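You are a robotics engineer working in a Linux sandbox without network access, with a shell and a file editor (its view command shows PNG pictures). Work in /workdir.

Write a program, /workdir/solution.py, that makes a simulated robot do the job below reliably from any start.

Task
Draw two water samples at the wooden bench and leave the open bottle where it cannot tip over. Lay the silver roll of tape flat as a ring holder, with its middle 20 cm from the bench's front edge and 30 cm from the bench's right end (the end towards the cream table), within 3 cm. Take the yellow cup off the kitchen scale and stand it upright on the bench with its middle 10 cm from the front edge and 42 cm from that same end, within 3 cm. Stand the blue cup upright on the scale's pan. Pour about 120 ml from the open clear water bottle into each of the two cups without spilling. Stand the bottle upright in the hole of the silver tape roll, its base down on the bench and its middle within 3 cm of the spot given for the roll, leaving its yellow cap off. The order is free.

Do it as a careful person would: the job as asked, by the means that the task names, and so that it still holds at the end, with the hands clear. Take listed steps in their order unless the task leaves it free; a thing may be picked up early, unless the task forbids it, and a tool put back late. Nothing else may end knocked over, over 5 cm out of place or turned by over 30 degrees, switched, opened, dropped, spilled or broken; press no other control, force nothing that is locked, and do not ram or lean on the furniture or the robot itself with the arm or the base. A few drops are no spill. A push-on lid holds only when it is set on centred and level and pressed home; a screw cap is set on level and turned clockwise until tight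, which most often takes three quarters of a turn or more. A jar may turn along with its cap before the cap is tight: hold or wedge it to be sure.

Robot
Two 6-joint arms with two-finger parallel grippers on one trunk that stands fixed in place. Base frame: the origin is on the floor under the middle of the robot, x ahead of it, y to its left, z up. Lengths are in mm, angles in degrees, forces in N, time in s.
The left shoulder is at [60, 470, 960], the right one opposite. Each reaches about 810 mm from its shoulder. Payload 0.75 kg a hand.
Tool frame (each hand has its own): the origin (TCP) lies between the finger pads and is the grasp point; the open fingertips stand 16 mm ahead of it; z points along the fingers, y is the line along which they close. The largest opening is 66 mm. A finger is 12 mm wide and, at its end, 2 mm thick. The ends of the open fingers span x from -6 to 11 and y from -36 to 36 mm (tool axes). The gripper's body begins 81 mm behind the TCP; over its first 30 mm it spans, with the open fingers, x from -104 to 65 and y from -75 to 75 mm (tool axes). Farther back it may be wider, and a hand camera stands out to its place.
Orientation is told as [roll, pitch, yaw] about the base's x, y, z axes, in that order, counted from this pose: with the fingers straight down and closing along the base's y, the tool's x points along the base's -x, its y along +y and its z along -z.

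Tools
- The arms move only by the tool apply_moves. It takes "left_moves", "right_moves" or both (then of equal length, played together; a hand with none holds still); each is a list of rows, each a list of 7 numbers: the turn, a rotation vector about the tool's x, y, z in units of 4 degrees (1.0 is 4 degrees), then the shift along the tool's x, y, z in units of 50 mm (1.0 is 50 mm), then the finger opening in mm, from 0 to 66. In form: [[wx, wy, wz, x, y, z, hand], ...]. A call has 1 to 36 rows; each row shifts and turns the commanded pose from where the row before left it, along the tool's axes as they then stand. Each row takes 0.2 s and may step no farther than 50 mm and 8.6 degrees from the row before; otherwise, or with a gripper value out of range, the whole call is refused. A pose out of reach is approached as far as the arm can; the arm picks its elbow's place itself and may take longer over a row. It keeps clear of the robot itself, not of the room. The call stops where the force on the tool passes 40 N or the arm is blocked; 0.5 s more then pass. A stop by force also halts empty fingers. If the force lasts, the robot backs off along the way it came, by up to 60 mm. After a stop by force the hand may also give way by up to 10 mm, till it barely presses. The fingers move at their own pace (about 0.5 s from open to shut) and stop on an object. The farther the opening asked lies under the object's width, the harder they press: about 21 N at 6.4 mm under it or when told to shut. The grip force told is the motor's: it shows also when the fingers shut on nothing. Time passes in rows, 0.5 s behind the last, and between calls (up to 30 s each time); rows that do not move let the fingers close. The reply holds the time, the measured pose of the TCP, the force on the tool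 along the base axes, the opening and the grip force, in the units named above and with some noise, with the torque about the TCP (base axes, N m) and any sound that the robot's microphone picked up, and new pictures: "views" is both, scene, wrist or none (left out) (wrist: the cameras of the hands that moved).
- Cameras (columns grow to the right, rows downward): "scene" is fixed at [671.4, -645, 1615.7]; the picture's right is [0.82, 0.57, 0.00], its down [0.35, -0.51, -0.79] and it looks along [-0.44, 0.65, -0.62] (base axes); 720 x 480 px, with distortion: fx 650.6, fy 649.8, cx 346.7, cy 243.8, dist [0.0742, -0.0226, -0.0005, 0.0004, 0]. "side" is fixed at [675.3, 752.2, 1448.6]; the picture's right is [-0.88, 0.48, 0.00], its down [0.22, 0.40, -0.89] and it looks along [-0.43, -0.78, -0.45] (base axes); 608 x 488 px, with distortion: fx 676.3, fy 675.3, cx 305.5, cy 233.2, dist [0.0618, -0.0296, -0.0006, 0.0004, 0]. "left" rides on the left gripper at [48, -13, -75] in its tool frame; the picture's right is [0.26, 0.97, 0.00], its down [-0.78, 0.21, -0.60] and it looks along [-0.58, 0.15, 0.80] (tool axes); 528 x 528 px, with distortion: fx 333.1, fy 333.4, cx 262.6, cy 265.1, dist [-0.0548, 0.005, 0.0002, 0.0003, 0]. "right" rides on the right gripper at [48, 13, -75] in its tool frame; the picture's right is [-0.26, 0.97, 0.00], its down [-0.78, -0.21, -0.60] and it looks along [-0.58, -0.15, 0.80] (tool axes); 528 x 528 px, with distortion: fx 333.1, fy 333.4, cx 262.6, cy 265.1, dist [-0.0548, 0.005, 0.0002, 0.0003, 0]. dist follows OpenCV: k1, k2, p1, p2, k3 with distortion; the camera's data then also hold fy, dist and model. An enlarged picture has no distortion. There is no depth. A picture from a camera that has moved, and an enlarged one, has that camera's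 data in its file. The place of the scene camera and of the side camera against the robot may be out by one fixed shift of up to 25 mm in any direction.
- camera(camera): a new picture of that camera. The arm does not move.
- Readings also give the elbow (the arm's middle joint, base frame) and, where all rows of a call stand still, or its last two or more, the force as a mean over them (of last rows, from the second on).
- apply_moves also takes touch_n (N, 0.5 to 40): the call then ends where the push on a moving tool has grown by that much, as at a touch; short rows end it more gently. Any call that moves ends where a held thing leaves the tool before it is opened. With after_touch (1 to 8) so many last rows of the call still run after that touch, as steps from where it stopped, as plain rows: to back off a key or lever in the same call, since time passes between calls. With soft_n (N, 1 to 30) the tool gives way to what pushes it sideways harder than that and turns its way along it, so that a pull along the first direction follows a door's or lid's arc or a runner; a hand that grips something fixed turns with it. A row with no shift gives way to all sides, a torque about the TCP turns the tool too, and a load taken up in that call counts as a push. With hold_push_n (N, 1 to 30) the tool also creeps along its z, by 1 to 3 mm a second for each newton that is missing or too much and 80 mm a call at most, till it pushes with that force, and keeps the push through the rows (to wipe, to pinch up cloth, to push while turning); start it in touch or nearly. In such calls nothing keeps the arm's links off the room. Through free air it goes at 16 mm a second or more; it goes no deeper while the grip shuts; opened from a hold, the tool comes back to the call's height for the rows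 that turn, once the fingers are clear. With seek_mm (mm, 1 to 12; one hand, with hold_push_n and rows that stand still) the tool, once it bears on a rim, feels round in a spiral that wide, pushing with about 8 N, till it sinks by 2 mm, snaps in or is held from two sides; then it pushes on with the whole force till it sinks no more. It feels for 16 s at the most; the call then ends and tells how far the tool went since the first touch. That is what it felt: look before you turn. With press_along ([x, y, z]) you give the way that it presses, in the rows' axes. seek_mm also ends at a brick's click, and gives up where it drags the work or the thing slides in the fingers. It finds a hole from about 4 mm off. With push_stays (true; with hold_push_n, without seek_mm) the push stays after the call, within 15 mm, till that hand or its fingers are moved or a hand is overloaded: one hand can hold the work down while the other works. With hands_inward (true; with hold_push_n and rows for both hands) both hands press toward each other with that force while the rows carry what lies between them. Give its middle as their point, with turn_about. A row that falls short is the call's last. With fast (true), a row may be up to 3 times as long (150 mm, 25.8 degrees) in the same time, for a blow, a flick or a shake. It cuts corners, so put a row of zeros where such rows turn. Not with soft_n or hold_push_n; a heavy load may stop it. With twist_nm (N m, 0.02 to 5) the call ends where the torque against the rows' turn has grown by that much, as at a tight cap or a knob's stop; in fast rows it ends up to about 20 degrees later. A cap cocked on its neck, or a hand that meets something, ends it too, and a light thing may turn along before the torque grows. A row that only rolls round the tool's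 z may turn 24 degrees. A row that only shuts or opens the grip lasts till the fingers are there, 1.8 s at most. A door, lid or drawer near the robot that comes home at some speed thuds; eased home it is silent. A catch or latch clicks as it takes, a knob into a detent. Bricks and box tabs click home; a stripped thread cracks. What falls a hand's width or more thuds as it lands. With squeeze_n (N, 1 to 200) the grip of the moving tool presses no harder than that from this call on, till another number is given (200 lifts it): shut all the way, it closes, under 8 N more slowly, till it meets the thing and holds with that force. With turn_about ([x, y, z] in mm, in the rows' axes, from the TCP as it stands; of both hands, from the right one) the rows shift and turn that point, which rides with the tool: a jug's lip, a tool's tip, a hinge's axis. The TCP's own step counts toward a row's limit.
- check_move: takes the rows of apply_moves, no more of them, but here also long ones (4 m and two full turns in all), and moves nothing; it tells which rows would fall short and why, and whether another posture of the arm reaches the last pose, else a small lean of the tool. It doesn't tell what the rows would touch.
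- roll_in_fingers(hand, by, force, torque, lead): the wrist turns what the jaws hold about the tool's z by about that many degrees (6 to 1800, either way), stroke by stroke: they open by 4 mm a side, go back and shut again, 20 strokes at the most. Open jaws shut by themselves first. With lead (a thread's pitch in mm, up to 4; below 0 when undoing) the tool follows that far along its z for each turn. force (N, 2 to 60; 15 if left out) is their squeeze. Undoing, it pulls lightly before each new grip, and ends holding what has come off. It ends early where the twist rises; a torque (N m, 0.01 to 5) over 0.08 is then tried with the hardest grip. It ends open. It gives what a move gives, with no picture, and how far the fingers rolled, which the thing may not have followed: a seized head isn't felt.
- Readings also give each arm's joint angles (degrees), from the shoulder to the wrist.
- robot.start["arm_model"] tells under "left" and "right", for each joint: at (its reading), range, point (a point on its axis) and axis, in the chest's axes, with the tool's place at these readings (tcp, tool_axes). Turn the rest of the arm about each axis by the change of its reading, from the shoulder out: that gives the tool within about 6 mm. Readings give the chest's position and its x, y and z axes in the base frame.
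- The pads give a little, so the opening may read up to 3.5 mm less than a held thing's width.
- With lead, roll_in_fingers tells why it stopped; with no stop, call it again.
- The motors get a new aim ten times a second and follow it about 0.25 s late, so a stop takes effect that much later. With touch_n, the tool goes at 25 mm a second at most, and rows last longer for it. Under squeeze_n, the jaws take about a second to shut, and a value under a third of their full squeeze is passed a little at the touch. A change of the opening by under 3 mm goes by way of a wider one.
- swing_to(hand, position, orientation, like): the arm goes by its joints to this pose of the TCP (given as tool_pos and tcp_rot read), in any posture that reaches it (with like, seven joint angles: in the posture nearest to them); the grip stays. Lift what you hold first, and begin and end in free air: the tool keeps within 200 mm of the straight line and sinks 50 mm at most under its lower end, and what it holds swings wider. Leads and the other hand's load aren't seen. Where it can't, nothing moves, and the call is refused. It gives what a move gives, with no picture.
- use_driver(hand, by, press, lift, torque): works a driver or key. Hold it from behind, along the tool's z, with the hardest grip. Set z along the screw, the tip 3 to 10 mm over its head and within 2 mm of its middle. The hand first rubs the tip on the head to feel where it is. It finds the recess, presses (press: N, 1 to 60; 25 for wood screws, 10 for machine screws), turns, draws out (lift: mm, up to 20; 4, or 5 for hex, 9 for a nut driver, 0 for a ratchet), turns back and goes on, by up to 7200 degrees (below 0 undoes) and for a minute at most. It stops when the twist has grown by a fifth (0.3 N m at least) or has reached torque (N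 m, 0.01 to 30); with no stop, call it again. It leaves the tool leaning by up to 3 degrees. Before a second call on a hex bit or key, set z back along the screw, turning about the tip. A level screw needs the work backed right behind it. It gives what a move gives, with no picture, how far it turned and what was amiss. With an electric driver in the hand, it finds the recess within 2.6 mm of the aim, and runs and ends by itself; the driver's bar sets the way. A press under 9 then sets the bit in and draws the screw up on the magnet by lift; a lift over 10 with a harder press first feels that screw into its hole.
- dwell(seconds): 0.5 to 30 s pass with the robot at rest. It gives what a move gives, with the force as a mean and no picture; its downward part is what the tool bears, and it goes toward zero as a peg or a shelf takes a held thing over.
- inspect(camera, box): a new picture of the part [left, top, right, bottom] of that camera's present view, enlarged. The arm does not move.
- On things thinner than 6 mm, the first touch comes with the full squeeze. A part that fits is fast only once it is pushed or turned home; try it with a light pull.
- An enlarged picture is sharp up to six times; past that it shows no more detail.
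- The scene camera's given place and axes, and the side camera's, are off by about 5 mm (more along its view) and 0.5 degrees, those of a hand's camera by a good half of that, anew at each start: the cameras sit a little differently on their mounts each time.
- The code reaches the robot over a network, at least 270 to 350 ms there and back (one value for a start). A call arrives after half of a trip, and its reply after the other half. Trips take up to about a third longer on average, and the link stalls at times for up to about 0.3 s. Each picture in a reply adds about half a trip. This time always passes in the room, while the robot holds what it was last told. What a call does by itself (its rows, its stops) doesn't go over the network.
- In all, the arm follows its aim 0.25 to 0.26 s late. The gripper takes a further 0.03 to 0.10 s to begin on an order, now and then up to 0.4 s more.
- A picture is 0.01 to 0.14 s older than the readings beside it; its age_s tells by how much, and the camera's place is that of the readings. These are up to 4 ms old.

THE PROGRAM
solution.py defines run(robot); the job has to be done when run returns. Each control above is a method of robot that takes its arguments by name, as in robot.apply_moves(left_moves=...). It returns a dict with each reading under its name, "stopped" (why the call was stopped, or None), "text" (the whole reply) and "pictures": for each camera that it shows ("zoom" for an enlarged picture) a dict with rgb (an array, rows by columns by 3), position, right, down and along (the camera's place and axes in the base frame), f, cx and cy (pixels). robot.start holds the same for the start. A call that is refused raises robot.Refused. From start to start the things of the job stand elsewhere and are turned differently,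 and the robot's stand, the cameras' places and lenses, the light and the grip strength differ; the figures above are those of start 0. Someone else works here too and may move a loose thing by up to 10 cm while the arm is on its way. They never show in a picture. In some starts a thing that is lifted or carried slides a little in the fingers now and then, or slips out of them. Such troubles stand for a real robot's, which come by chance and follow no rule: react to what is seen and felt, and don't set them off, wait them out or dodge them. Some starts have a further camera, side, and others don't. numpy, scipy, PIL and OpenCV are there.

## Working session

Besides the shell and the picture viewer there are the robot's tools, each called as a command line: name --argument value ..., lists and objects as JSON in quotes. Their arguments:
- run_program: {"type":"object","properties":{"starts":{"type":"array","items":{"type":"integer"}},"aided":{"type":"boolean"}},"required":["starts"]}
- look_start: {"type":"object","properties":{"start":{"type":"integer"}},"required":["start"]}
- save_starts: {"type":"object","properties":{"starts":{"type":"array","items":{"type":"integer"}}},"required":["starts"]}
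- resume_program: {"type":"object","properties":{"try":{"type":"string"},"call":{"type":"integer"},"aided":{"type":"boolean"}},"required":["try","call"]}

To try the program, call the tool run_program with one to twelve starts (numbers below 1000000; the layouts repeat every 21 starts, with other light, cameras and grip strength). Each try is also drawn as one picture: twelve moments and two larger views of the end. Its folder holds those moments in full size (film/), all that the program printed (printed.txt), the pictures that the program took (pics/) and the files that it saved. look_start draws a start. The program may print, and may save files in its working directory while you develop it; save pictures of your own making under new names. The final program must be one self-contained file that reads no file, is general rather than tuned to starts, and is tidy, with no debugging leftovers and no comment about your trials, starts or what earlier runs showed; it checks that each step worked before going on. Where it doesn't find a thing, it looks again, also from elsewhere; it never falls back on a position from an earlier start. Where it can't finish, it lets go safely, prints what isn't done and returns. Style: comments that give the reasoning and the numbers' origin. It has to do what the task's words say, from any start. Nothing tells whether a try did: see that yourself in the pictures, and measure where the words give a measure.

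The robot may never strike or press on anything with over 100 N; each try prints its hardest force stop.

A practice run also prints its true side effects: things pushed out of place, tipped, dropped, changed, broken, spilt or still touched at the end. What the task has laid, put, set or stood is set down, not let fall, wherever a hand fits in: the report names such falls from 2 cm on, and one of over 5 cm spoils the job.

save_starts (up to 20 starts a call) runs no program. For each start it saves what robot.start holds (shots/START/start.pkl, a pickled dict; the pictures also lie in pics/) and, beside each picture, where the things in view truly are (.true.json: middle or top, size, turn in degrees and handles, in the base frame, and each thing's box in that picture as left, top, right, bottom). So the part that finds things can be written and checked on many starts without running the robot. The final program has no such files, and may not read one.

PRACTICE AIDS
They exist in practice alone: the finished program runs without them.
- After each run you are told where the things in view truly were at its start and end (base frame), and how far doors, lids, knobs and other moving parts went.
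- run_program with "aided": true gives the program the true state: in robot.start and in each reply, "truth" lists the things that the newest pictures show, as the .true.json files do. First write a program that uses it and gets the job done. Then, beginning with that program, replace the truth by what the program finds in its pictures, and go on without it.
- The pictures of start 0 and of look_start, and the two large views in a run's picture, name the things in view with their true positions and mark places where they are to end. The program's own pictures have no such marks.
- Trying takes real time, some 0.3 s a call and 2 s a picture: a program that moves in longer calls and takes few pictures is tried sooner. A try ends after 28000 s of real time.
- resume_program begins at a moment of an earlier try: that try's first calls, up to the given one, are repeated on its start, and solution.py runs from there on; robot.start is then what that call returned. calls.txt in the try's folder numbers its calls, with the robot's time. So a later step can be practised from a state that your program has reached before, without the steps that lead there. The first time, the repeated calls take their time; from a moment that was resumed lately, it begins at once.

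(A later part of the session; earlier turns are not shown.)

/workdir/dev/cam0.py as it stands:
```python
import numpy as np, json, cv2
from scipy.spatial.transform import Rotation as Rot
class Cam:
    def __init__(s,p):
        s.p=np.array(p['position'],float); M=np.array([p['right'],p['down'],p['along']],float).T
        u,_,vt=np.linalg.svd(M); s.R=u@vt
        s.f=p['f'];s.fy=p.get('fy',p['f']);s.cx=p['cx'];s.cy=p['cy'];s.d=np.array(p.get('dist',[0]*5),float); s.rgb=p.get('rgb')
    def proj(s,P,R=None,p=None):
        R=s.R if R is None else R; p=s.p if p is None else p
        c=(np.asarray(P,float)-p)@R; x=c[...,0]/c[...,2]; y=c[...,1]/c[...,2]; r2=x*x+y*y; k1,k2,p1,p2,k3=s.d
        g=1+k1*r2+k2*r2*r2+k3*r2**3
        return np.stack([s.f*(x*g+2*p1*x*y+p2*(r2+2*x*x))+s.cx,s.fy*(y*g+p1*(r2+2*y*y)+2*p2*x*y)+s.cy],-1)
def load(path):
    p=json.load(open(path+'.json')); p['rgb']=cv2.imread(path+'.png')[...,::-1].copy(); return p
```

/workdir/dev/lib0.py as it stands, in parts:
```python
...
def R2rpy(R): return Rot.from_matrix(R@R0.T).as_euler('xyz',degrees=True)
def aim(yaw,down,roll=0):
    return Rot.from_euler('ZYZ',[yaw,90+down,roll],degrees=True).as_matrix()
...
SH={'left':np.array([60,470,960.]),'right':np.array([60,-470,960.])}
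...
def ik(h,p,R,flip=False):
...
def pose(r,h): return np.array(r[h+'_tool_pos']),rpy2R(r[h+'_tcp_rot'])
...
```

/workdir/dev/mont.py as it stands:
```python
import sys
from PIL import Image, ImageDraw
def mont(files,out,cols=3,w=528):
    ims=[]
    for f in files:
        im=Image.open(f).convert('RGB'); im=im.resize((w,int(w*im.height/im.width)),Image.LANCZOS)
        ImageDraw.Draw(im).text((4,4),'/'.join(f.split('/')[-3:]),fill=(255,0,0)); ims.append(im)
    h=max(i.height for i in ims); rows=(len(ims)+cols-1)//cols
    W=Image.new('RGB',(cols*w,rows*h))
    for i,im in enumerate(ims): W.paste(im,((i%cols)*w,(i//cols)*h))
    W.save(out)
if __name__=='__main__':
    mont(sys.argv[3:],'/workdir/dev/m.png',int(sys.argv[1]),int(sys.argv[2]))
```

```bash
cd /workdir && cat dev/lib0.py > solution.py; cat >> solution.py <<'E'
np.set_printoptions(precision=1,suppress=True)
def run(robot):
    st=robot.start
    T={t['name']+str(int(t.get('centre',[0,0,0])[2])):t for t in st['truth']}
    y=np.array(T['plastic cup968']['centre']); o=np.array([y[0]-498,y[1]-120,0])
    log=[]
    def swing(h,p,R,pic=True):
        p=np.array(p,float); q=ik(h,p,R)
        try: r=robot.swing_to(hand=h,position=p.tolist(),orientation=R2rpy(R).tolist(),like=q.tolist())
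        except robot.Refused as e: print('refused',h,p,q,e); return
        if pic:
            r=robot.camera(camera=h); r['hand']=h; r['cmd']=(p,R); log.append(r)
        print(h,p,q,pose(r,h)[0]-p,r['stopped'])
    def rad(h,p,d,dy=0,roll=0):
        p=np.array(p,float)+o; v=p-SH[h]
        return p,aim(np.degrees(np.arctan2(v[1],v[0]))+dy,d,roll)
    for a in [([330,-280,1180],90,20),([340,-260,1120],80,10),([340,-200,1200],90),([400,-150,1200],75,15),([400,-150,1200],75,15,60),([400,-150,1200],75,15,-60),
              ([330,-200,1100],60,20),([350,-200,1060],40,15),([380,-170,1040],15,10),([380,-170,1060],10,0,-80),([380,-170,1060],10,0,-40),([400,-140,1030],10,0)]:
        swing('right',*rad('right',*a))
    swing('right',*rad('right',[420,-150,1200],10,0),pic=False)
    for a in [([300,250,1200],90),([340,250,1120],75),([380,230,1100],70),([380,230,1100],70,0,50),([380,230,1100],70,0,-50),([300,260,1060],50),([290,240,1020],30),([380,270,1020],20),([400,180,1180],60,-10)]:
        swing('left',*rad('left',*a))
    for c in ('scene','side'):
        p=st['pictures'][c]
        for tgt,rr in (([450,-30,950],230),([420,-150,1200],200)):
            v=np.array(tgt)+o-p['position']; z=v@p['along']; u=p['cx']+p['f']*(v@p['right'])/z; w=p['cy']+p['f']*(v@p['down'])/z; k=rr*p['f']/z
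            H,W=p['rgb'].shape[:2]
            b=[max(0,u-k),max(0,w-k),min(W,u+k),min(H,w+k)]
            if b[2]-b[0]>20 and b[3]-b[1]>20:
                r=robot.inspect(camera=c,box=[int(x) for x in b]); r['hand']=c; log.append(r)
    pickle.dump(log,open('log.pkl','wb'))
E
```

```text
(no output)
```

run_program --starts '[2,4,5]' --aided true

```text
start 2: the program crashed; ended at 2 s after 2 calls; force stops 0; side effects: none; picture: runs/004_start2/film.png
truly, at the start (base frame, mm): duct tape middle [371.0, -276.0, 924.0], turned -105.0 degrees; side bench top top [573.0, 200.0, 900.0], turned -90.0 degrees; plastic cup middle [448.0, 20.0, 968.0], turned -90.0 degrees; plastic cup middle [290.0, -10.0, 950.0], turned -90.0 degrees; kitchen scale pan top [468.0, 20.0, 918.0], turned -90.0 degrees; full water bottle middle [515.0, -131.0, 1006.0], turned 85.0 degrees; force gauge power button middle [313.0, 341.0, 942.0], slid to -0.0 (shut 0.0, open 2.0); force gauge anvil middle [406.0, 322.0, 961.0], slid to -0.0 (shut 0.0, open 12.0); force gauge zero button middle [317.0, 291.0, 942.0], slid to -0.0 (shut 0.0, open 2.0); force gauge middle [370.0, 320.0, 924.0], turned -86.0 degrees; microfibre cloth middle [391.0, 649.0, 903.0]; kitchen scale tare button middle [364.0, -35.0, 919.0], slid to -0.0 (shut 0.0, open 2.0); bolt middle [540.0, 260.0, 909.0], turned -80.0 degrees; sponge middle [620.0, 359.0, 916.0]; rechargeable cell middle [371.0, 145.0, 905.0], turned -86.0 degrees; rechargeable cell middle [416.0, 145.0, 905.0], turned -97.0 degrees
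truly, at the end (base frame, mm): duct tape middle [371.0, -276.0, 924.0], turned -105.0 degrees; side bench top top [573.0, 200.0, 900.0], turned -90.0 degrees; plastic cup middle [448.0, 20.0, 968.0], turned -90.0 degrees; plastic cup middle [290.0, -10.0, 950.0], turned -90.0 degrees; kitchen scale pan top [468.0, 20.0, 918.0], turned -90.0 degrees; full water bottle middle [515.0, -131.0, 1006.0], turned 85.0 degrees; force gauge power button middle [313.0, 341.0, 942.0], slid to -0.0 (shut 0.0, open 2.0); force gauge anvil middle [406.0, 322.0, 961.0], slid to -0.0 (shut 0.0, open 12.0); force gauge zero button middle [317.0, 291.0, 942.0], slid to -0.0 (shut 0.0, open 2.0); force gauge middle [370.0, 320.0, 924.0], turned -86.0 degrees; microfibre cloth middle [391.0, 649.0, 903.0]; bolt middle [540.0, 260.0, 909.0], turned -80.0 degrees; sponge middle [620.0, 359.0, 916.0]; rechargeable cell middle [371.0, 145.0, 905.0], turned -86.0 degrees; rechargeable cell middle [416.0, 145.0, 905.0], turned -97.0 degrees; kitchen scale tare button middle [364.0, -35.0, 919.0], slid to -0.0 (shut 0.0, open 2.0)
truly, parts that move: force gauge power button slides from 0 (shut) to 2 (open) mm: -0 at the start, -0 to -0 on the way, -0 at the end; force gauge anvil slides from 0 (shut) to 12 (open) mm: -0 at the start, -0 to -0 on the way, -0 at the end; force gauge zero button slides from 0 (shut) to 2 (open) mm: -0 at the start, -0 to -0 on the way, -0 at the end; kitchen scale tare button slides from 0 (shut) to 2 (open) mm: -0 at the start, -0 to -0 on the way, -0 at the end
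Traceback (most recent call last):
  File "solution.py", line 55, in run
    swing('right',*rad('right',*a))
    ~~~~~^^^^^^^^^^^^^^^^^^^^^^^^^^
  File "solution.py", line 49, in swing
    print(h,p,q,pose(r,h)[0]-p,r['stopped'])
                ~~~~^^^^^
  File "solution.py", line 29, in pose
    def pose(r,h): return np.array(r[h+'_tool_pos']),rpy2R(r[h+'_tcp_rot'])
                                   ~^^^^^^^^^^^^^^^
KeyError: 'right_tool_pos'

start 4: the program crashed; ended at 2 s after 2 calls; force stops 0; side effects: none; picture: runs/004_start4/film.png
truly, at the start (base frame, mm): duct tape middle [292.0, -217.0, 924.0], turned 94.0 degrees; side bench top top [573.0, 250.0, 900.0], turned -90.0 degrees; plastic cup middle [448.0, 70.0, 968.0], turned -90.0 degrees; plastic cup middle [290.0, 40.0, 950.0], turned -90.0 degrees; kitchen scale pan top [468.0, 70.0, 918.0], turned -90.0 degrees; full water bottle middle [496.0, -65.0, 1006.0], turned 173.0 degrees; force gauge power button middle [313.0, 391.0, 942.0], slid to -0.0 (shut 0.0, open 2.0); force gauge anvil middle [406.0, 373.0, 961.0], slid to -0.0 (shut 0.0, open 12.0); force gauge zero button middle [317.0, 341.0, 942.0], slid to -0.0 (shut 0.0, open 2.0); force gauge middle [370.0, 370.0, 924.0], turned -86.0 degrees; microfibre cloth middle [391.0, 699.0, 903.0]; bolt middle [540.0, 310.0, 909.0], turned -80.0 degrees; rechargeable cell middle [371.0, 195.0, 905.0], turned -86.0 degrees; rechargeable cell middle [416.0, 195.0, 905.0], turned -97.0 degrees; sponge middle [620.0, 409.0, 916.0]; lid middle [300.0, 150.0, 906.0], turned -90.0 degrees
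truly, at the end (base frame, mm): duct tape middle [292.0, -217.0, 924.0], turned 94.0 degrees; side bench top top [573.0, 250.0, 900.0], turned -90.0 degrees; plastic cup middle [448.0, 70.0, 968.0], turned -90.0 degrees; plastic cup middle [290.0, 40.0, 950.0], turned -90.0 degrees; kitchen scale pan top [468.0, 70.0, 918.0], turned -90.0 degrees; full water bottle middle [496.0, -65.0, 1006.0], turned 173.0 degrees; force gauge power button middle [313.0, 391.0, 942.0], slid to -0.0 (shut 0.0, open 2.0); force gauge anvil middle [406.0, 373.0, 961.0], slid to -0.0 (shut 0.0, open 12.0); force gauge zero button middle [317.0, 341.0, 942.0], slid to -0.0 (shut 0.0, open 2.0); force gauge middle [370.0, 370.0, 924.0], turned -86.0 degrees; microfibre cloth middle [391.0, 699.0, 903.0]; bolt middle [540.0, 310.0, 909.0], turned -80.0 degrees; rechargeable cell middle [371.0, 195.0, 905.0], turned -86.0 degrees; rechargeable cell middle [416.0, 195.0, 905.0], turned -97.0 degrees; sponge middle [620.0, 409.0, 916.0]; lid middle [300.0, 150.0, 906.0], turned -90.0 degrees
truly, parts that move: force gauge power button slides from 0 (shut) to 2 (open) mm: -0 at the start, -0 to -0 on the way, -0 at the end; force gauge anvil slides from 0 (shut) to 12 (open) mm: -0 at the start, -0 to -0 on the way, -0 at the end; force gauge zero button slides from 0 (shut) to 2 (open) mm: -0 at the start, -0 to -0 on the way, -0 at the end
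Traceback (most recent call last):
  File "solution.py", line 55, in run
    swing('right',*rad('right',*a))
    ~~~~~^^^^^^^^^^^^^^^^^^^^^^^^^^
  File "solution.py", line 49, in swing
    print(h,p,q,pose(r,h)[0]-p,r['stopped'])
                ~~~~^^^^^
  File "solution.py", line 29, in pose
    def pose(r,h): return np.array(r[h+'_tool_pos']),rpy2R(r[h+'_tcp_rot'])
                                   ~^^^^^^^^^^^^^^^
KeyError: 'right_tool_pos'

start 5: the program crashed; ended at 3 s after 2 calls; force stops 0; side effects: none; picture: runs/004_start5/film.png
truly, at the start (base frame, mm): duct tape middle [388.0, -164.0, 924.0], turned -80.0 degrees; side bench top top [623.0, 300.0, 900.0], turned -90.0 degrees; plastic cup middle [498.0, 120.0, 968.0], turned -90.0 degrees; plastic cup middle [340.0, 78.0, 950.0], turned -92.0 degrees; kitchen scale pan top [518.0, 120.0, 918.0], turned -90.0 degrees; full water bottle middle [545.0, -30.0, 1006.0], turned 96.0 degrees; force gauge power button middle [363.0, 441.0, 942.0], slid to -0.0 (shut 0.0, open 2.0); force gauge zero button middle [367.0, 391.0, 942.0], slid to -0.0 (shut 0.0, open 2.0); force gauge anvil middle [456.0, 423.0, 961.0], slid to -0.0 (shut 0.0, open 12.0); force gauge middle [420.0, 420.0, 924.0], turned -86.0 degrees; rechargeable cell middle [421.0, 245.0, 905.0], turned -86.0 degrees; lid middle [350.0, 200.0, 906.0], turned -90.0 degrees; rechargeable cell middle [466.0, 245.0, 905.0], turned -97.0 degrees; bolt middle [590.0, 360.0, 909.0], turned -80.0 degrees; microfibre cloth middle [441.0, 749.0, 903.0]; nut middle [590.0, 295.0, 904.0], turned -30.0 degrees
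truly, at the end (base frame, mm): duct tape middle [388.0, -164.0, 924.0], turned -80.0 degrees; side bench top top [623.0, 300.0, 900.0], turned -90.0 degrees; plastic cup middle [498.0, 120.0, 968.0], turned -90.0 degrees; plastic cup middle [340.0, 78.0, 950.0], turned -92.0 degrees; kitchen scale pan top [518.0, 120.0, 918.0], turned -90.0 degrees; full water bottle middle [545.0, -30.0, 1006.0], turned 96.0 degrees; force gauge power button middle [363.0, 441.0, 942.0], slid to -0.0 (shut 0.0, open 2.0); force gauge zero button middle [367.0, 391.0, 942.0], slid to -0.0 (shut 0.0, open 2.0); force gauge anvil middle [456.0, 423.0, 961.0], slid to -0.0 (shut 0.0, open 12.0); force gauge middle [420.0, 420.0, 924.0], turned -86.0 degrees; rechargeable cell middle [421.0, 245.0, 905.0], turned -86.0 degrees; lid middle [350.0, 200.0, 906.0], turned -90.0 degrees; rechargeable cell middle [466.0, 245.0, 905.0], turned -97.0 degrees; bolt middle [590.0, 360.0, 909.0], turned -80.0 degrees; microfibre cloth middle [441.0, 749.0, 903.0]; nut middle [590.0, 295.0, 904.0], turned -30.0 degrees
truly, parts that move: force gauge power button slides from 0 (shut) to 2 (open) mm: -0 at the start, -0 to -0 on the way, -0 at the end; force gauge zero button slides from 0 (shut) to 2 (open) mm: -0 at the start, -0 to -0 on the way, -0 at the end; force gauge anvil slides from 0 (shut) to 12 (open) mm: -0 at the start, -0 to -0 on the way, -0 at the end
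Traceback (most recent call last):
  File "solution.py", line 55, in run
    swing('right',*rad('right',*a))
    ~~~~~^^^^^^^^^^^^^^^^^^^^^^^^^^
  File "solution.py", line 49, in swing
    print(h,p,q,pose(r,h)[0]-p,r['stopped'])
                ~~~~^^^^^
  File "solution.py", line 29, in pose
    def pose(r,h): return np.array(r[h+'_tool_pos']),rpy2R(r[h+'_tcp_rot'])
                                   ~^^^^^^^^^^^^^^^
KeyError: 'right_tool_pos'
```

```bash
cd /workdir && sed -i "s/r=robot.camera(camera=h); r\['hand'\]=h;/r=dict(r,pictures=robot.camera(camera=h)['pictures']); r['hand']=h;/; s/print(h,p,q,pose(r,h)\[0\]-p,r\['stopped'\])/r['stopped'] and print(h,p,q,r['stopped'])/" solution.py
```

```text
(no output)
```

run_program --starts '[2,4,5]' --aided true

```text
start 2: the program ran to its end; ended at 55 s after 47 calls; force stops 0; side effects: none; picture: runs/005_start2/film.png
truly, at the start (base frame, mm): duct tape middle [371.0, -276.0, 924.0], turned -105.0 degrees; side bench top top [573.0, 200.0, 900.0], turned -90.0 degrees; plastic cup middle [448.0, 20.0, 968.0], turned -90.0 degrees; plastic cup middle [290.0, -10.0, 950.0], turned -90.0 degrees; kitchen scale pan top [468.0, 20.0, 918.0], turned -90.0 degrees; full water bottle middle [515.0, -131.0, 1006.0], turned 85.0 degrees; force gauge power button middle [313.0, 341.0, 942.0], slid to -0.0 (shut 0.0, open 2.0); force gauge anvil middle [406.0, 322.0, 961.0], slid to -0.0 (shut 0.0, open 12.0); force gauge zero button middle [317.0, 291.0, 942.0], slid to -0.0 (shut 0.0, open 2.0); force gauge middle [370.0, 320.0, 924.0], turned -86.0 degrees; microfibre cloth middle [391.0, 649.0, 903.0]; kitchen scale tare button middle [364.0, -35.0, 919.0], slid to -0.0 (shut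 0.0, open 2.0); bolt middle [540.0, 260.0, 909.0], turned -80.0 degrees; sponge middle [620.0, 359.0, 916.0]; rechargeable cell middle [371.0, 145.0, 905.0], turned -86.0 degrees; rechargeable cell middle [416.0, 145.0, 905.0], turned -97.0 degrees
truly, at the end (base frame, mm): duct tape middle [371.0, -276.0, 924.0], turned -105.0 degrees; side bench top top [573.0, 200.0, 900.0], turned -90.0 degrees; plastic cup middle [448.0, 20.0, 968.0], turned -90.0 degrees; plastic cup middle [290.0, -10.0, 950.0], turned -90.0 degrees; kitchen scale pan top [468.0, 20.0, 918.0], turned -90.0 degrees; full water bottle middle [515.0, -131.0, 1006.0], turned 85.0 degrees; lid middle [300.0, 100.0, 906.0], turned -90.0 degrees; kitchen scale tare button middle [364.0, -35.0, 919.0], slid to -0.0 (shut 0.0, open 2.0); rechargeable cell middle [371.0, 145.0, 905.0], turned -86.0 degrees; rechargeable cell middle [416.0, 145.0, 905.0], turned -97.0 degrees; kitchen scale middle [450.0, 20.0, 909.0], turned -90.0 degrees; force gauge zero button middle [317.0, 291.0, 942.0], slid to -0.0 (shut 0.0, open 2.0); force gauge anvil middle [406.0, 322.0, 961.0], slid to -0.0 (shut 0.0, open 12.0); nut middle [540.0, 195.0, 904.0], turned -30.0 degrees; force gauge middle [370.0, 320.0, 924.0], turned -86.0 degrees; force gauge power button middle [313.0, 341.0, 942.0], slid to -0.0 (shut 0.0, open 2.0)
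truly, parts that move: force gauge power button slides from 0 (shut) to 2 (open) mm: -0 at the start, -0 to -0 on the way, -0 at the end; force gauge anvil slides from 0 (shut) to 12 (open) mm: -0 at the start, -0 to -0 on the way, -0 at the end; force gauge zero button slides from 0 (shut) to 2 (open) mm: -0 at the start, -0 to -0 on the way, -0 at the end; kitchen scale tare button slides from 0 (shut) to 2 (open) mm: -0 at the start, -0 to -0 on the way, -0 at the end; spray bottle trigger turns from 0 (shut) to 20 (open) degrees: -0 at the start, -0 to -0 on the way, -0 at the end

start 4: the program ran to its end; ended at 53 s after 47 calls; force stops 0; side effects: none; picture: runs/005_start4/film.png
truly, at the start (base frame, mm): duct tape middle [292.0, -217.0, 924.0], turned 94.0 degrees; side bench top top [573.0, 250.0, 900.0], turned -90.0 degrees; plastic cup middle [448.0, 70.0, 968.0], turned -90.0 degrees; plastic cup middle [290.0, 40.0, 950.0], turned -90.0 degrees; kitchen scale pan top [468.0, 70.0, 918.0], turned -90.0 degrees; full water bottle middle [496.0, -65.0, 1006.0], turned 173.0 degrees; force gauge power button middle [313.0, 391.0, 942.0], slid to -0.0 (shut 0.0, open 2.0); force gauge anvil middle [406.0, 373.0, 961.0], slid to -0.0 (shut 0.0, open 12.0); force gauge zero button middle [317.0, 341.0, 942.0], slid to -0.0 (shut 0.0, open 2.0); force gauge middle [370.0, 370.0, 924.0], turned -86.0 degrees; microfibre cloth middle [391.0, 699.0, 903.0]; bolt middle [540.0, 310.0, 909.0], turned -80.0 degrees; rechargeable cell middle [371.0, 195.0, 905.0], turned -86.0 degrees; rechargeable cell middle [416.0, 195.0, 905.0], turned -97.0 degrees; sponge middle [620.0, 409.0, 916.0]; lid middle [300.0, 150.0, 906.0], turned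 -90.0 degrees
truly, at the end (base frame, mm): duct tape middle [292.0, -217.0, 924.0], turned 94.0 degrees; side bench top top [573.0, 250.0, 900.0], turned -90.0 degrees; plastic cup middle [448.0, 70.0, 968.0], turned -90.0 degrees; plastic cup middle [290.0, 40.0, 950.0], turned -90.0 degrees; kitchen scale pan top [468.0, 70.0, 918.0], turned -90.0 degrees; full water bottle middle [496.0, -65.0, 1006.0], turned 173.0 degrees; lid middle [300.0, 150.0, 906.0], turned -90.0 degrees; rechargeable cell middle [371.0, 195.0, 905.0], turned -86.0 degrees; kitchen scale tare button middle [364.0, 15.0, 919.0], slid to -0.0 (shut 0.0, open 2.0); rechargeable cell middle [416.0, 195.0, 905.0], turned -97.0 degrees; kitchen scale middle [450.0, 70.0, 909.0], turned -90.0 degrees; force gauge zero button middle [317.0, 341.0, 942.0], slid to -0.0 (shut 0.0, open 2.0); force gauge anvil middle [406.0, 373.0, 961.0], slid to -0.0 (shut 0.0, open 12.0); nut middle [540.0, 245.0, 904.0], turned -30.0 degrees; force gauge middle [370.0, 370.0, 924.0], turned -86.0 degrees; force gauge power button middle [313.0, 391.0, 942.0], slid to -0.0 (shut 0.0, open 2.0)
truly, parts that move: force gauge power button slides from 0 (shut) to 2 (open) mm: -0 at the start, -0 to -0 on the way, -0 at the end; force gauge anvil slides from 0 (shut) to 12 (open) mm: -0 at the start, -0 to -0 on the way, -0 at the end; force gauge zero button slides from 0 (shut) to 2 (open) mm: -0 at the start, -0 to -0 on the way, -0 at the end; kitchen scale tare button slides from 0 (shut) to 2 (open) mm: -0 at the start, -0 to -0 on the way, -0 at the end

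start 5: the program ran to its end; ended at 56 s after 47 calls; force stops 0; side effects: none; picture: runs/005_start5/film.png
truly, at the start (base frame, mm): duct tape middle [388.0, -164.0, 924.0], turned -80.0 degrees; side bench top top [623.0, 300.0, 900.0], turned -90.0 degrees; plastic cup middle [498.0, 120.0, 968.0], turned -90.0 degrees; plastic cup middle [340.0, 78.0, 950.0], turned -92.0 degrees; kitchen scale pan top [518.0, 120.0, 918.0], turned -90.0 degrees; full water bottle middle [545.0, -30.0, 1006.0], turned 96.0 degrees; force gauge power button middle [363.0, 441.0, 942.0], slid to -0.0 (shut 0.0, open 2.0); force gauge zero button middle [367.0, 391.0, 942.0], slid to -0.0 (shut 0.0, open 2.0); force gauge anvil middle [456.0, 423.0, 961.0], slid to -0.0 (shut 0.0, open 12.0); force gauge middle [420.0, 420.0, 924.0], turned -86.0 degrees; rechargeable cell middle [421.0, 245.0, 905.0], turned -86.0 degrees; lid middle [350.0, 200.0, 906.0], turned -90.0 degrees; rechargeable cell middle [466.0, 245.0, 905.0], turned -97.0 degrees; bolt middle [590.0, 360.0, 909.0], turned -80.0 degrees; microfibre cloth middle [441.0, 749.0, 903.0]; nut middle [590.0, 295.0, 904.0], turned -30.0 degrees
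truly, at the end (base frame, mm): duct tape middle [388.0, -164.0, 924.0], turned -80.0 degrees; side bench top top [623.0, 300.0, 900.0], turned -90.0 degrees; plastic cup middle [498.0, 120.0, 968.0], turned -90.0 degrees; plastic cup middle [340.0, 78.0, 950.0], turned -92.0 degrees; kitchen scale pan top [518.0, 120.0, 918.0], turned -90.0 degrees; full water bottle middle [545.0, -30.0, 1006.0], turned 96.0 degrees; lid middle [350.0, 200.0, 906.0], turned -90.0 degrees; kitchen scale tare button middle [414.0, 65.0, 919.0], slid to -0.0 (shut 0.0, open 2.0); rechargeable cell middle [421.0, 245.0, 905.0], turned -86.0 degrees; rechargeable cell middle [466.0, 245.0, 905.0], turned -97.0 degrees; kitchen scale middle [500.0, 120.0, 909.0], turned -90.0 degrees; force gauge zero button middle [367.0, 391.0, 942.0], slid to -0.0 (shut 0.0, open 2.0); force gauge anvil middle [456.0, 423.0, 961.0], slid to -0.0 (shut 0.0, open 12.0); nut middle [590.0, 295.0, 904.0], turned -30.0 degrees; force gauge middle [420.0, 420.0, 924.0], turned -86.0 degrees; force gauge power button middle [363.0, 441.0, 942.0], slid to -0.0 (shut 0.0, open 2.0)
truly, parts that move: force gauge power button slides from 0 (shut) to 2 (open) mm: -0 at the start, -0 to -0 on the way, -0 at the end; force gauge zero button slides from 0 (shut) to 2 (open) mm: -0 at the start, -0 to -0 on the way, -0 at the end; force gauge anvil slides from 0 (shut) to 12 (open) mm: -0 at the start, -0 to -0 on the way, -0 at the end; kitchen scale tare button slides from 0 (shut) to 2 (open) mm: -0 at the start, -0 to -0 on the way, -0 at the end; spray bottle trigger turns from 0 (shut) to 20 (open) degrees: -0 at the start, -0 to -0 on the way, -0 at the end
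```

```bash
cd /workdir; P=runs/005_start4/pics; ls $P/*.png | tr '\n' ' '; python3 dev/mont.py 5 384 $(ls $P/*.png | grep -v 000_)
```

```text
runs/005_start4/pics/000_left.png runs/005_start4/pics/000_right.png runs/005_start4/pics/000_scene.png runs/005_start4/pics/000_side.png runs/005_start4/pics/002_right.png runs/005_start4/pics/004_right.png runs/005_start4/pics/007_right.png runs/005_start4/pics/009_right.png runs/005_start4/pics/011_right.png runs/005_start4/pics/014_right.png runs/005_start4/pics/016_right.png runs/005_start4/pics/018_right.png runs/005_start4/pics/021_right.png runs/005_start4/pics/023_right.png runs/005_start4/pics/025_right.png runs/005_start4/pics/028_right.png runs/005_start4/pics/032_left.png runs/005_start4/pics/034_left.png runs/005_start4/pics/036_left.png runs/005_start4/pics/039_left.png runs/005_start4/pics/041_left.png runs/005_start4/pics/043_left.png runs/005_start4/pics/046_left.png runs/005_start4/pics/048_left.png runs/005_start4/pics/051_left.png runs/005_start4/pics/052_zoom.png runs/005_start4/pics/053_zoom.png runs/005_start4/pics/054_zoom.png runs/005_start4/pics/055_zoom.png 
```

View /workdir/dev/m.png

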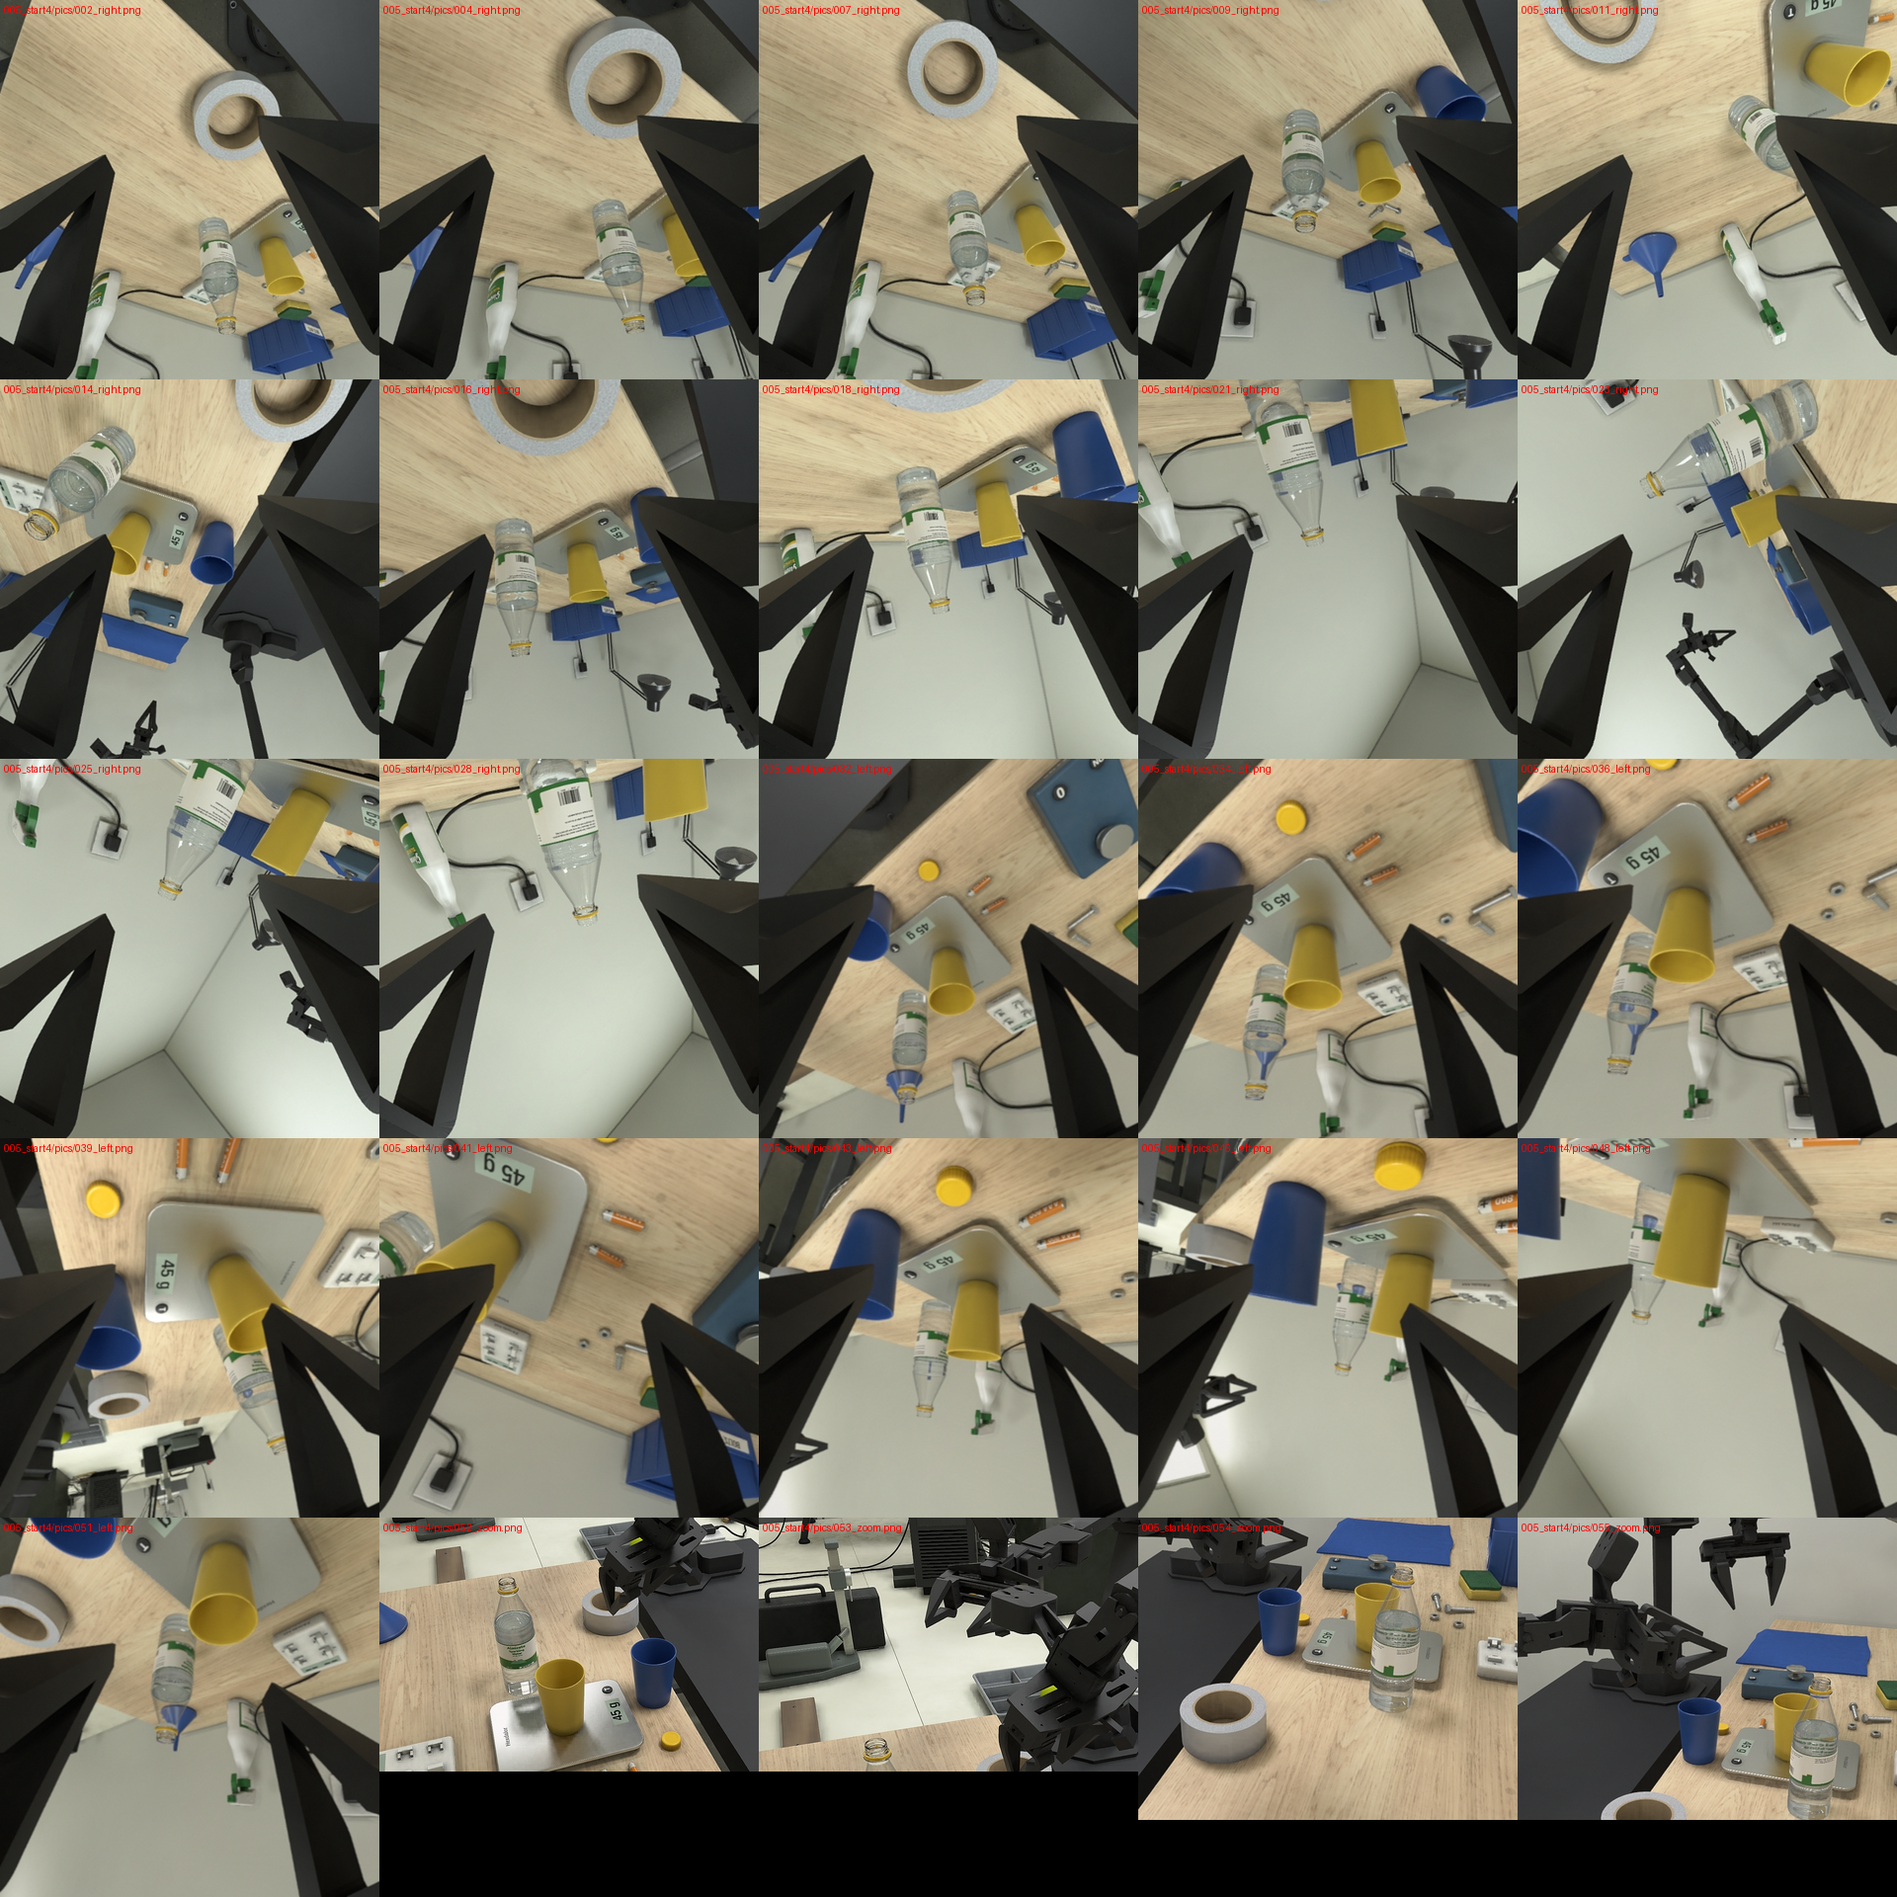

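```bash
cd /workdir && python3 dev/mont.py 3 640 runs/005_start4/pics/05[2-5]_zoom.png runs/005_start5/pics/05[2-5]_zoom.png runs/005_start2/pics/055_zoom.png; python3 - <<'E'
import glob,json
for s in (2,4,5):
    for f in sorted(glob.glob(f'/workdir/runs/005_start{s}/pics/*zoom.json')):
        from PIL import Image
        print(f[-30:],Image.open(f[:-4]+'png').size, json.load(open(f))['f'])
E
```

```text
/005_start2/pics/052_zoom.json (720, 482) 1117.0
/005_start2/pics/053_zoom.json (720, 482) 1322.9
/005_start2/pics/054_zoom.json (608, 486) 817.8
/005_start2/pics/055_zoom.json (608, 486) 781.2
/005_start4/pics/052_zoom.json (720, 482) 1063.5
/005_start4/pics/053_zoom.json (720, 482) 1420.0
/005_start4/pics/054_zoom.json (608, 486) 931.2
/005_start4/pics/055_zoom.json (608, 486) 917.4
/005_start5/pics/052_zoom.json (720, 482) 1046.9
/005_start5/pics/053_zoom.json (720, 482) 1252.0
/005_start5/pics/054_zoom.json (608, 486) 1318.4
/005_start5/pics/056_zoom.json (608, 486) 1277.8
```

View /workdir/dev/m.png

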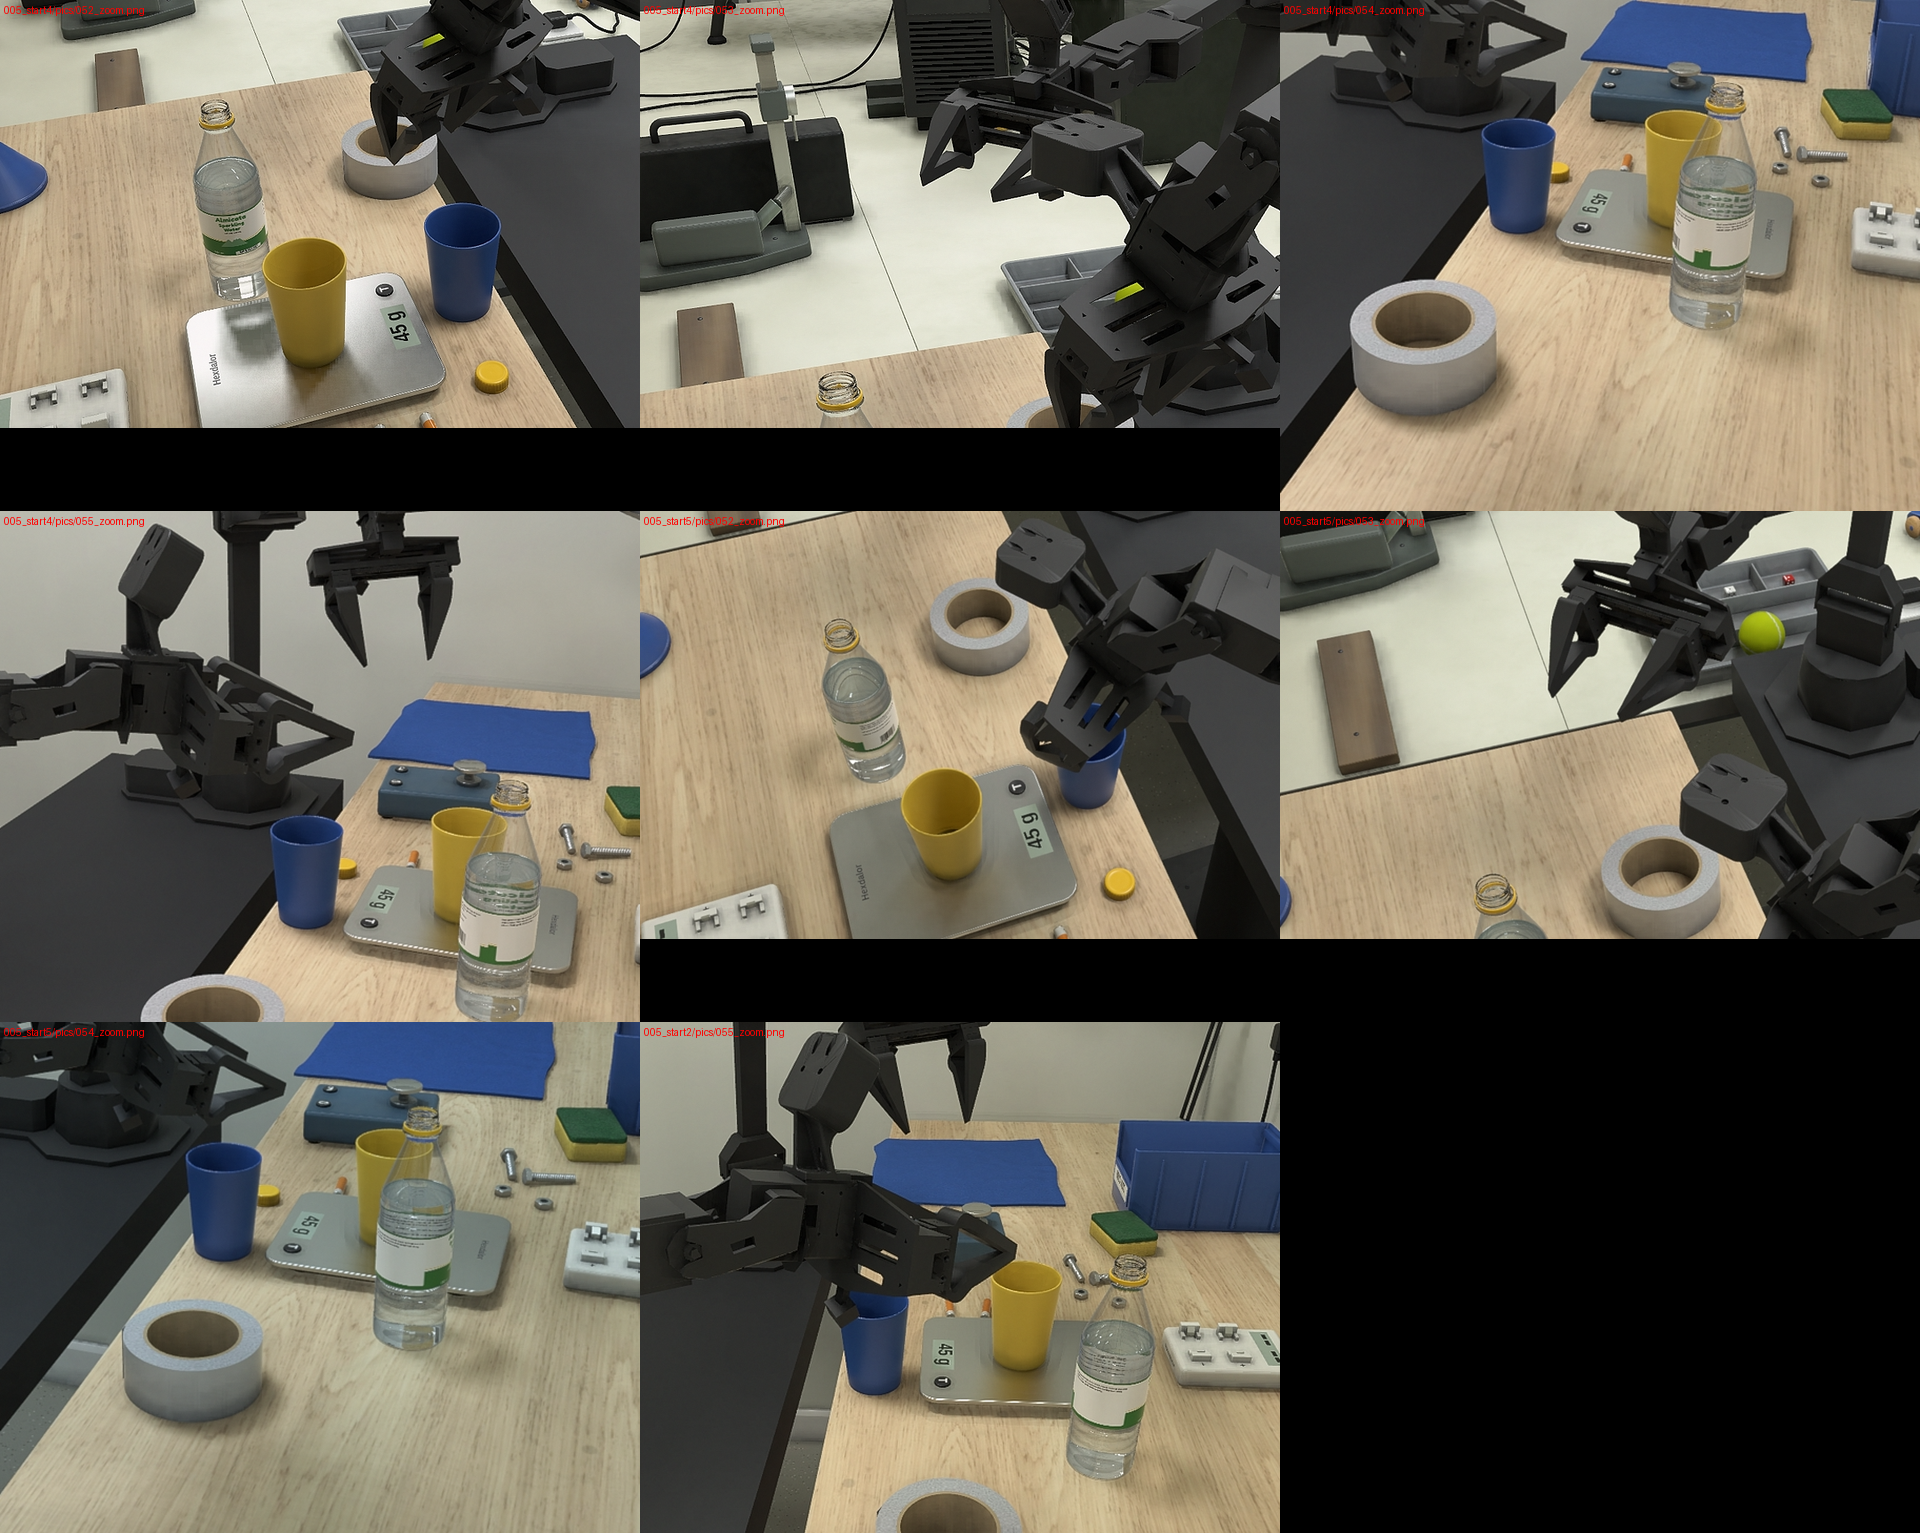

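```bash
cd /workdir
python3 - <<'E'
import sys; sys.path.insert(0,'/workdir/dev')
from cam0 import *; import pickle
np.set_printoptions(precision=2,suppress=True,linewidth=200)
out={k:[] for k in ('wood','tape','blue','yellow','pan')}
for s in range(40):
  for cam in ('scene','side'):
    p=load(f'/workdir/shots/{s}/pics/000_{cam}'); c=Cam(p); im=cv2.GaussianBlur(p['rgb'].astype(np.float32),(0,0),1)
    def col(P):
        u=np.round(c.proj(P)).astype(int); ok=(u[:,0]>=0)&(u[:,1]>=0)&(u[:,0]<im.shape[1])&(u[:,1]<im.shape[0]); return im[u[ok,1],u[ok,0]]
    X,Y=np.meshgrid(np.arange(330,800,10),np.arange(-400,500,10)); w=col(np.c_[X.ravel(),Y.ravel(),900+0*X.ravel()])
    w=w[(w[:,0]>w[:,2]*1.1)&(w[:,0]>70)]; wood=np.median(w,0); out['wood'].append(wood)
    for t in json.load(open(f'/workdir/shots/{s}/pics/000_{cam}.true.json'))['things']:
        if 'box' not in t: continue
        b=t['box']; pat=im[max(0,b[1]):b[3],max(0,b[0]):b[2]]*np.array([205,175,135])/wood
        if pat.size<300: continue
        h,w_=pat.shape[:2]
        if t['name']=='plastic cup': out['blue' if t['centre'][2]==950 else 'yellow'].append(np.median(pat[h//3:2*h//3,w_//3:2*w_//3].reshape(-1,3),0))
        if t['name']=='duct tape': out['tape'].append(np.median(pat[h//4:2*h//4,w_//20:w_//7].reshape(-1,3),0))
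for k,v in out.items():
    if not v: continue
    v=np.array(v); 
    print(k,len(v),'rgb',np.percentile(v,[3,50,97],axis=0).round().tolist(),'(R-B)/(R+B)',np.percentile((v[:,0]-v[:,2])/(v[:,0]+v[:,2]),[0,5,50,95,100]),'(G-B)',np.percentile((v[:,1]-v[:,2])/(v[:,1]+v[:,2]),[0,5,50,95,100]))
E
python3 - <<'E'
from PIL import Image
a=Image.open('/workdir/runs/003_start0/pics/013_right.png').crop((100,0,400,360)).resize((900,1080),Image.BICUBIC)
b=Image.open('/workdir/runs/005_start4/pics/028_right.png').crop((130,0,430,360)).resize((900,1080),Image.BICUBIC)
W=Image.new('RGB',(1800,1080));W.paste(a,(0,0));W.paste(b,(900,0));W.save('/workdir/dev/m.png')
E
```

```text
wood 80 rgb [[153.0, 134.0, 103.0], [181.0, 166.0, 131.0], [220.0, 203.0, 168.0]] (R-B)/(R+B) [0.1  0.11 0.17 0.22 0.39] (G-B) [0.08 0.09 0.12 0.14 0.37]
tape 80 rgb [[149.0, 135.0, 121.0], [193.0, 185.0, 177.0], [209.0, 202.0, 195.0]] (R-B)/(R+B) [-0.31  0.03  0.04  0.11  0.28] (G-B) [-0.29  0.01  0.02  0.06  0.19]
blue 80 rgb [[12.0, 24.0, 55.0], [46.0, 55.0, 88.0], [59.0, 71.0, 105.0]] (R-B)/(R+B) [-0.79 -0.63 -0.29 -0.19 -0.18] (G-B) [-0.48 -0.39 -0.18 -0.12 -0.12]
yellow 80 rgb [[118.0, 84.0, 14.0], [156.0, 124.0, 43.0], [183.0, 144.0, 92.0]] (R-B)/(R+B) [0.15 0.3  0.57 0.74 0.83] (G-B) [0.11 0.22 0.48 0.65 0.77]
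```

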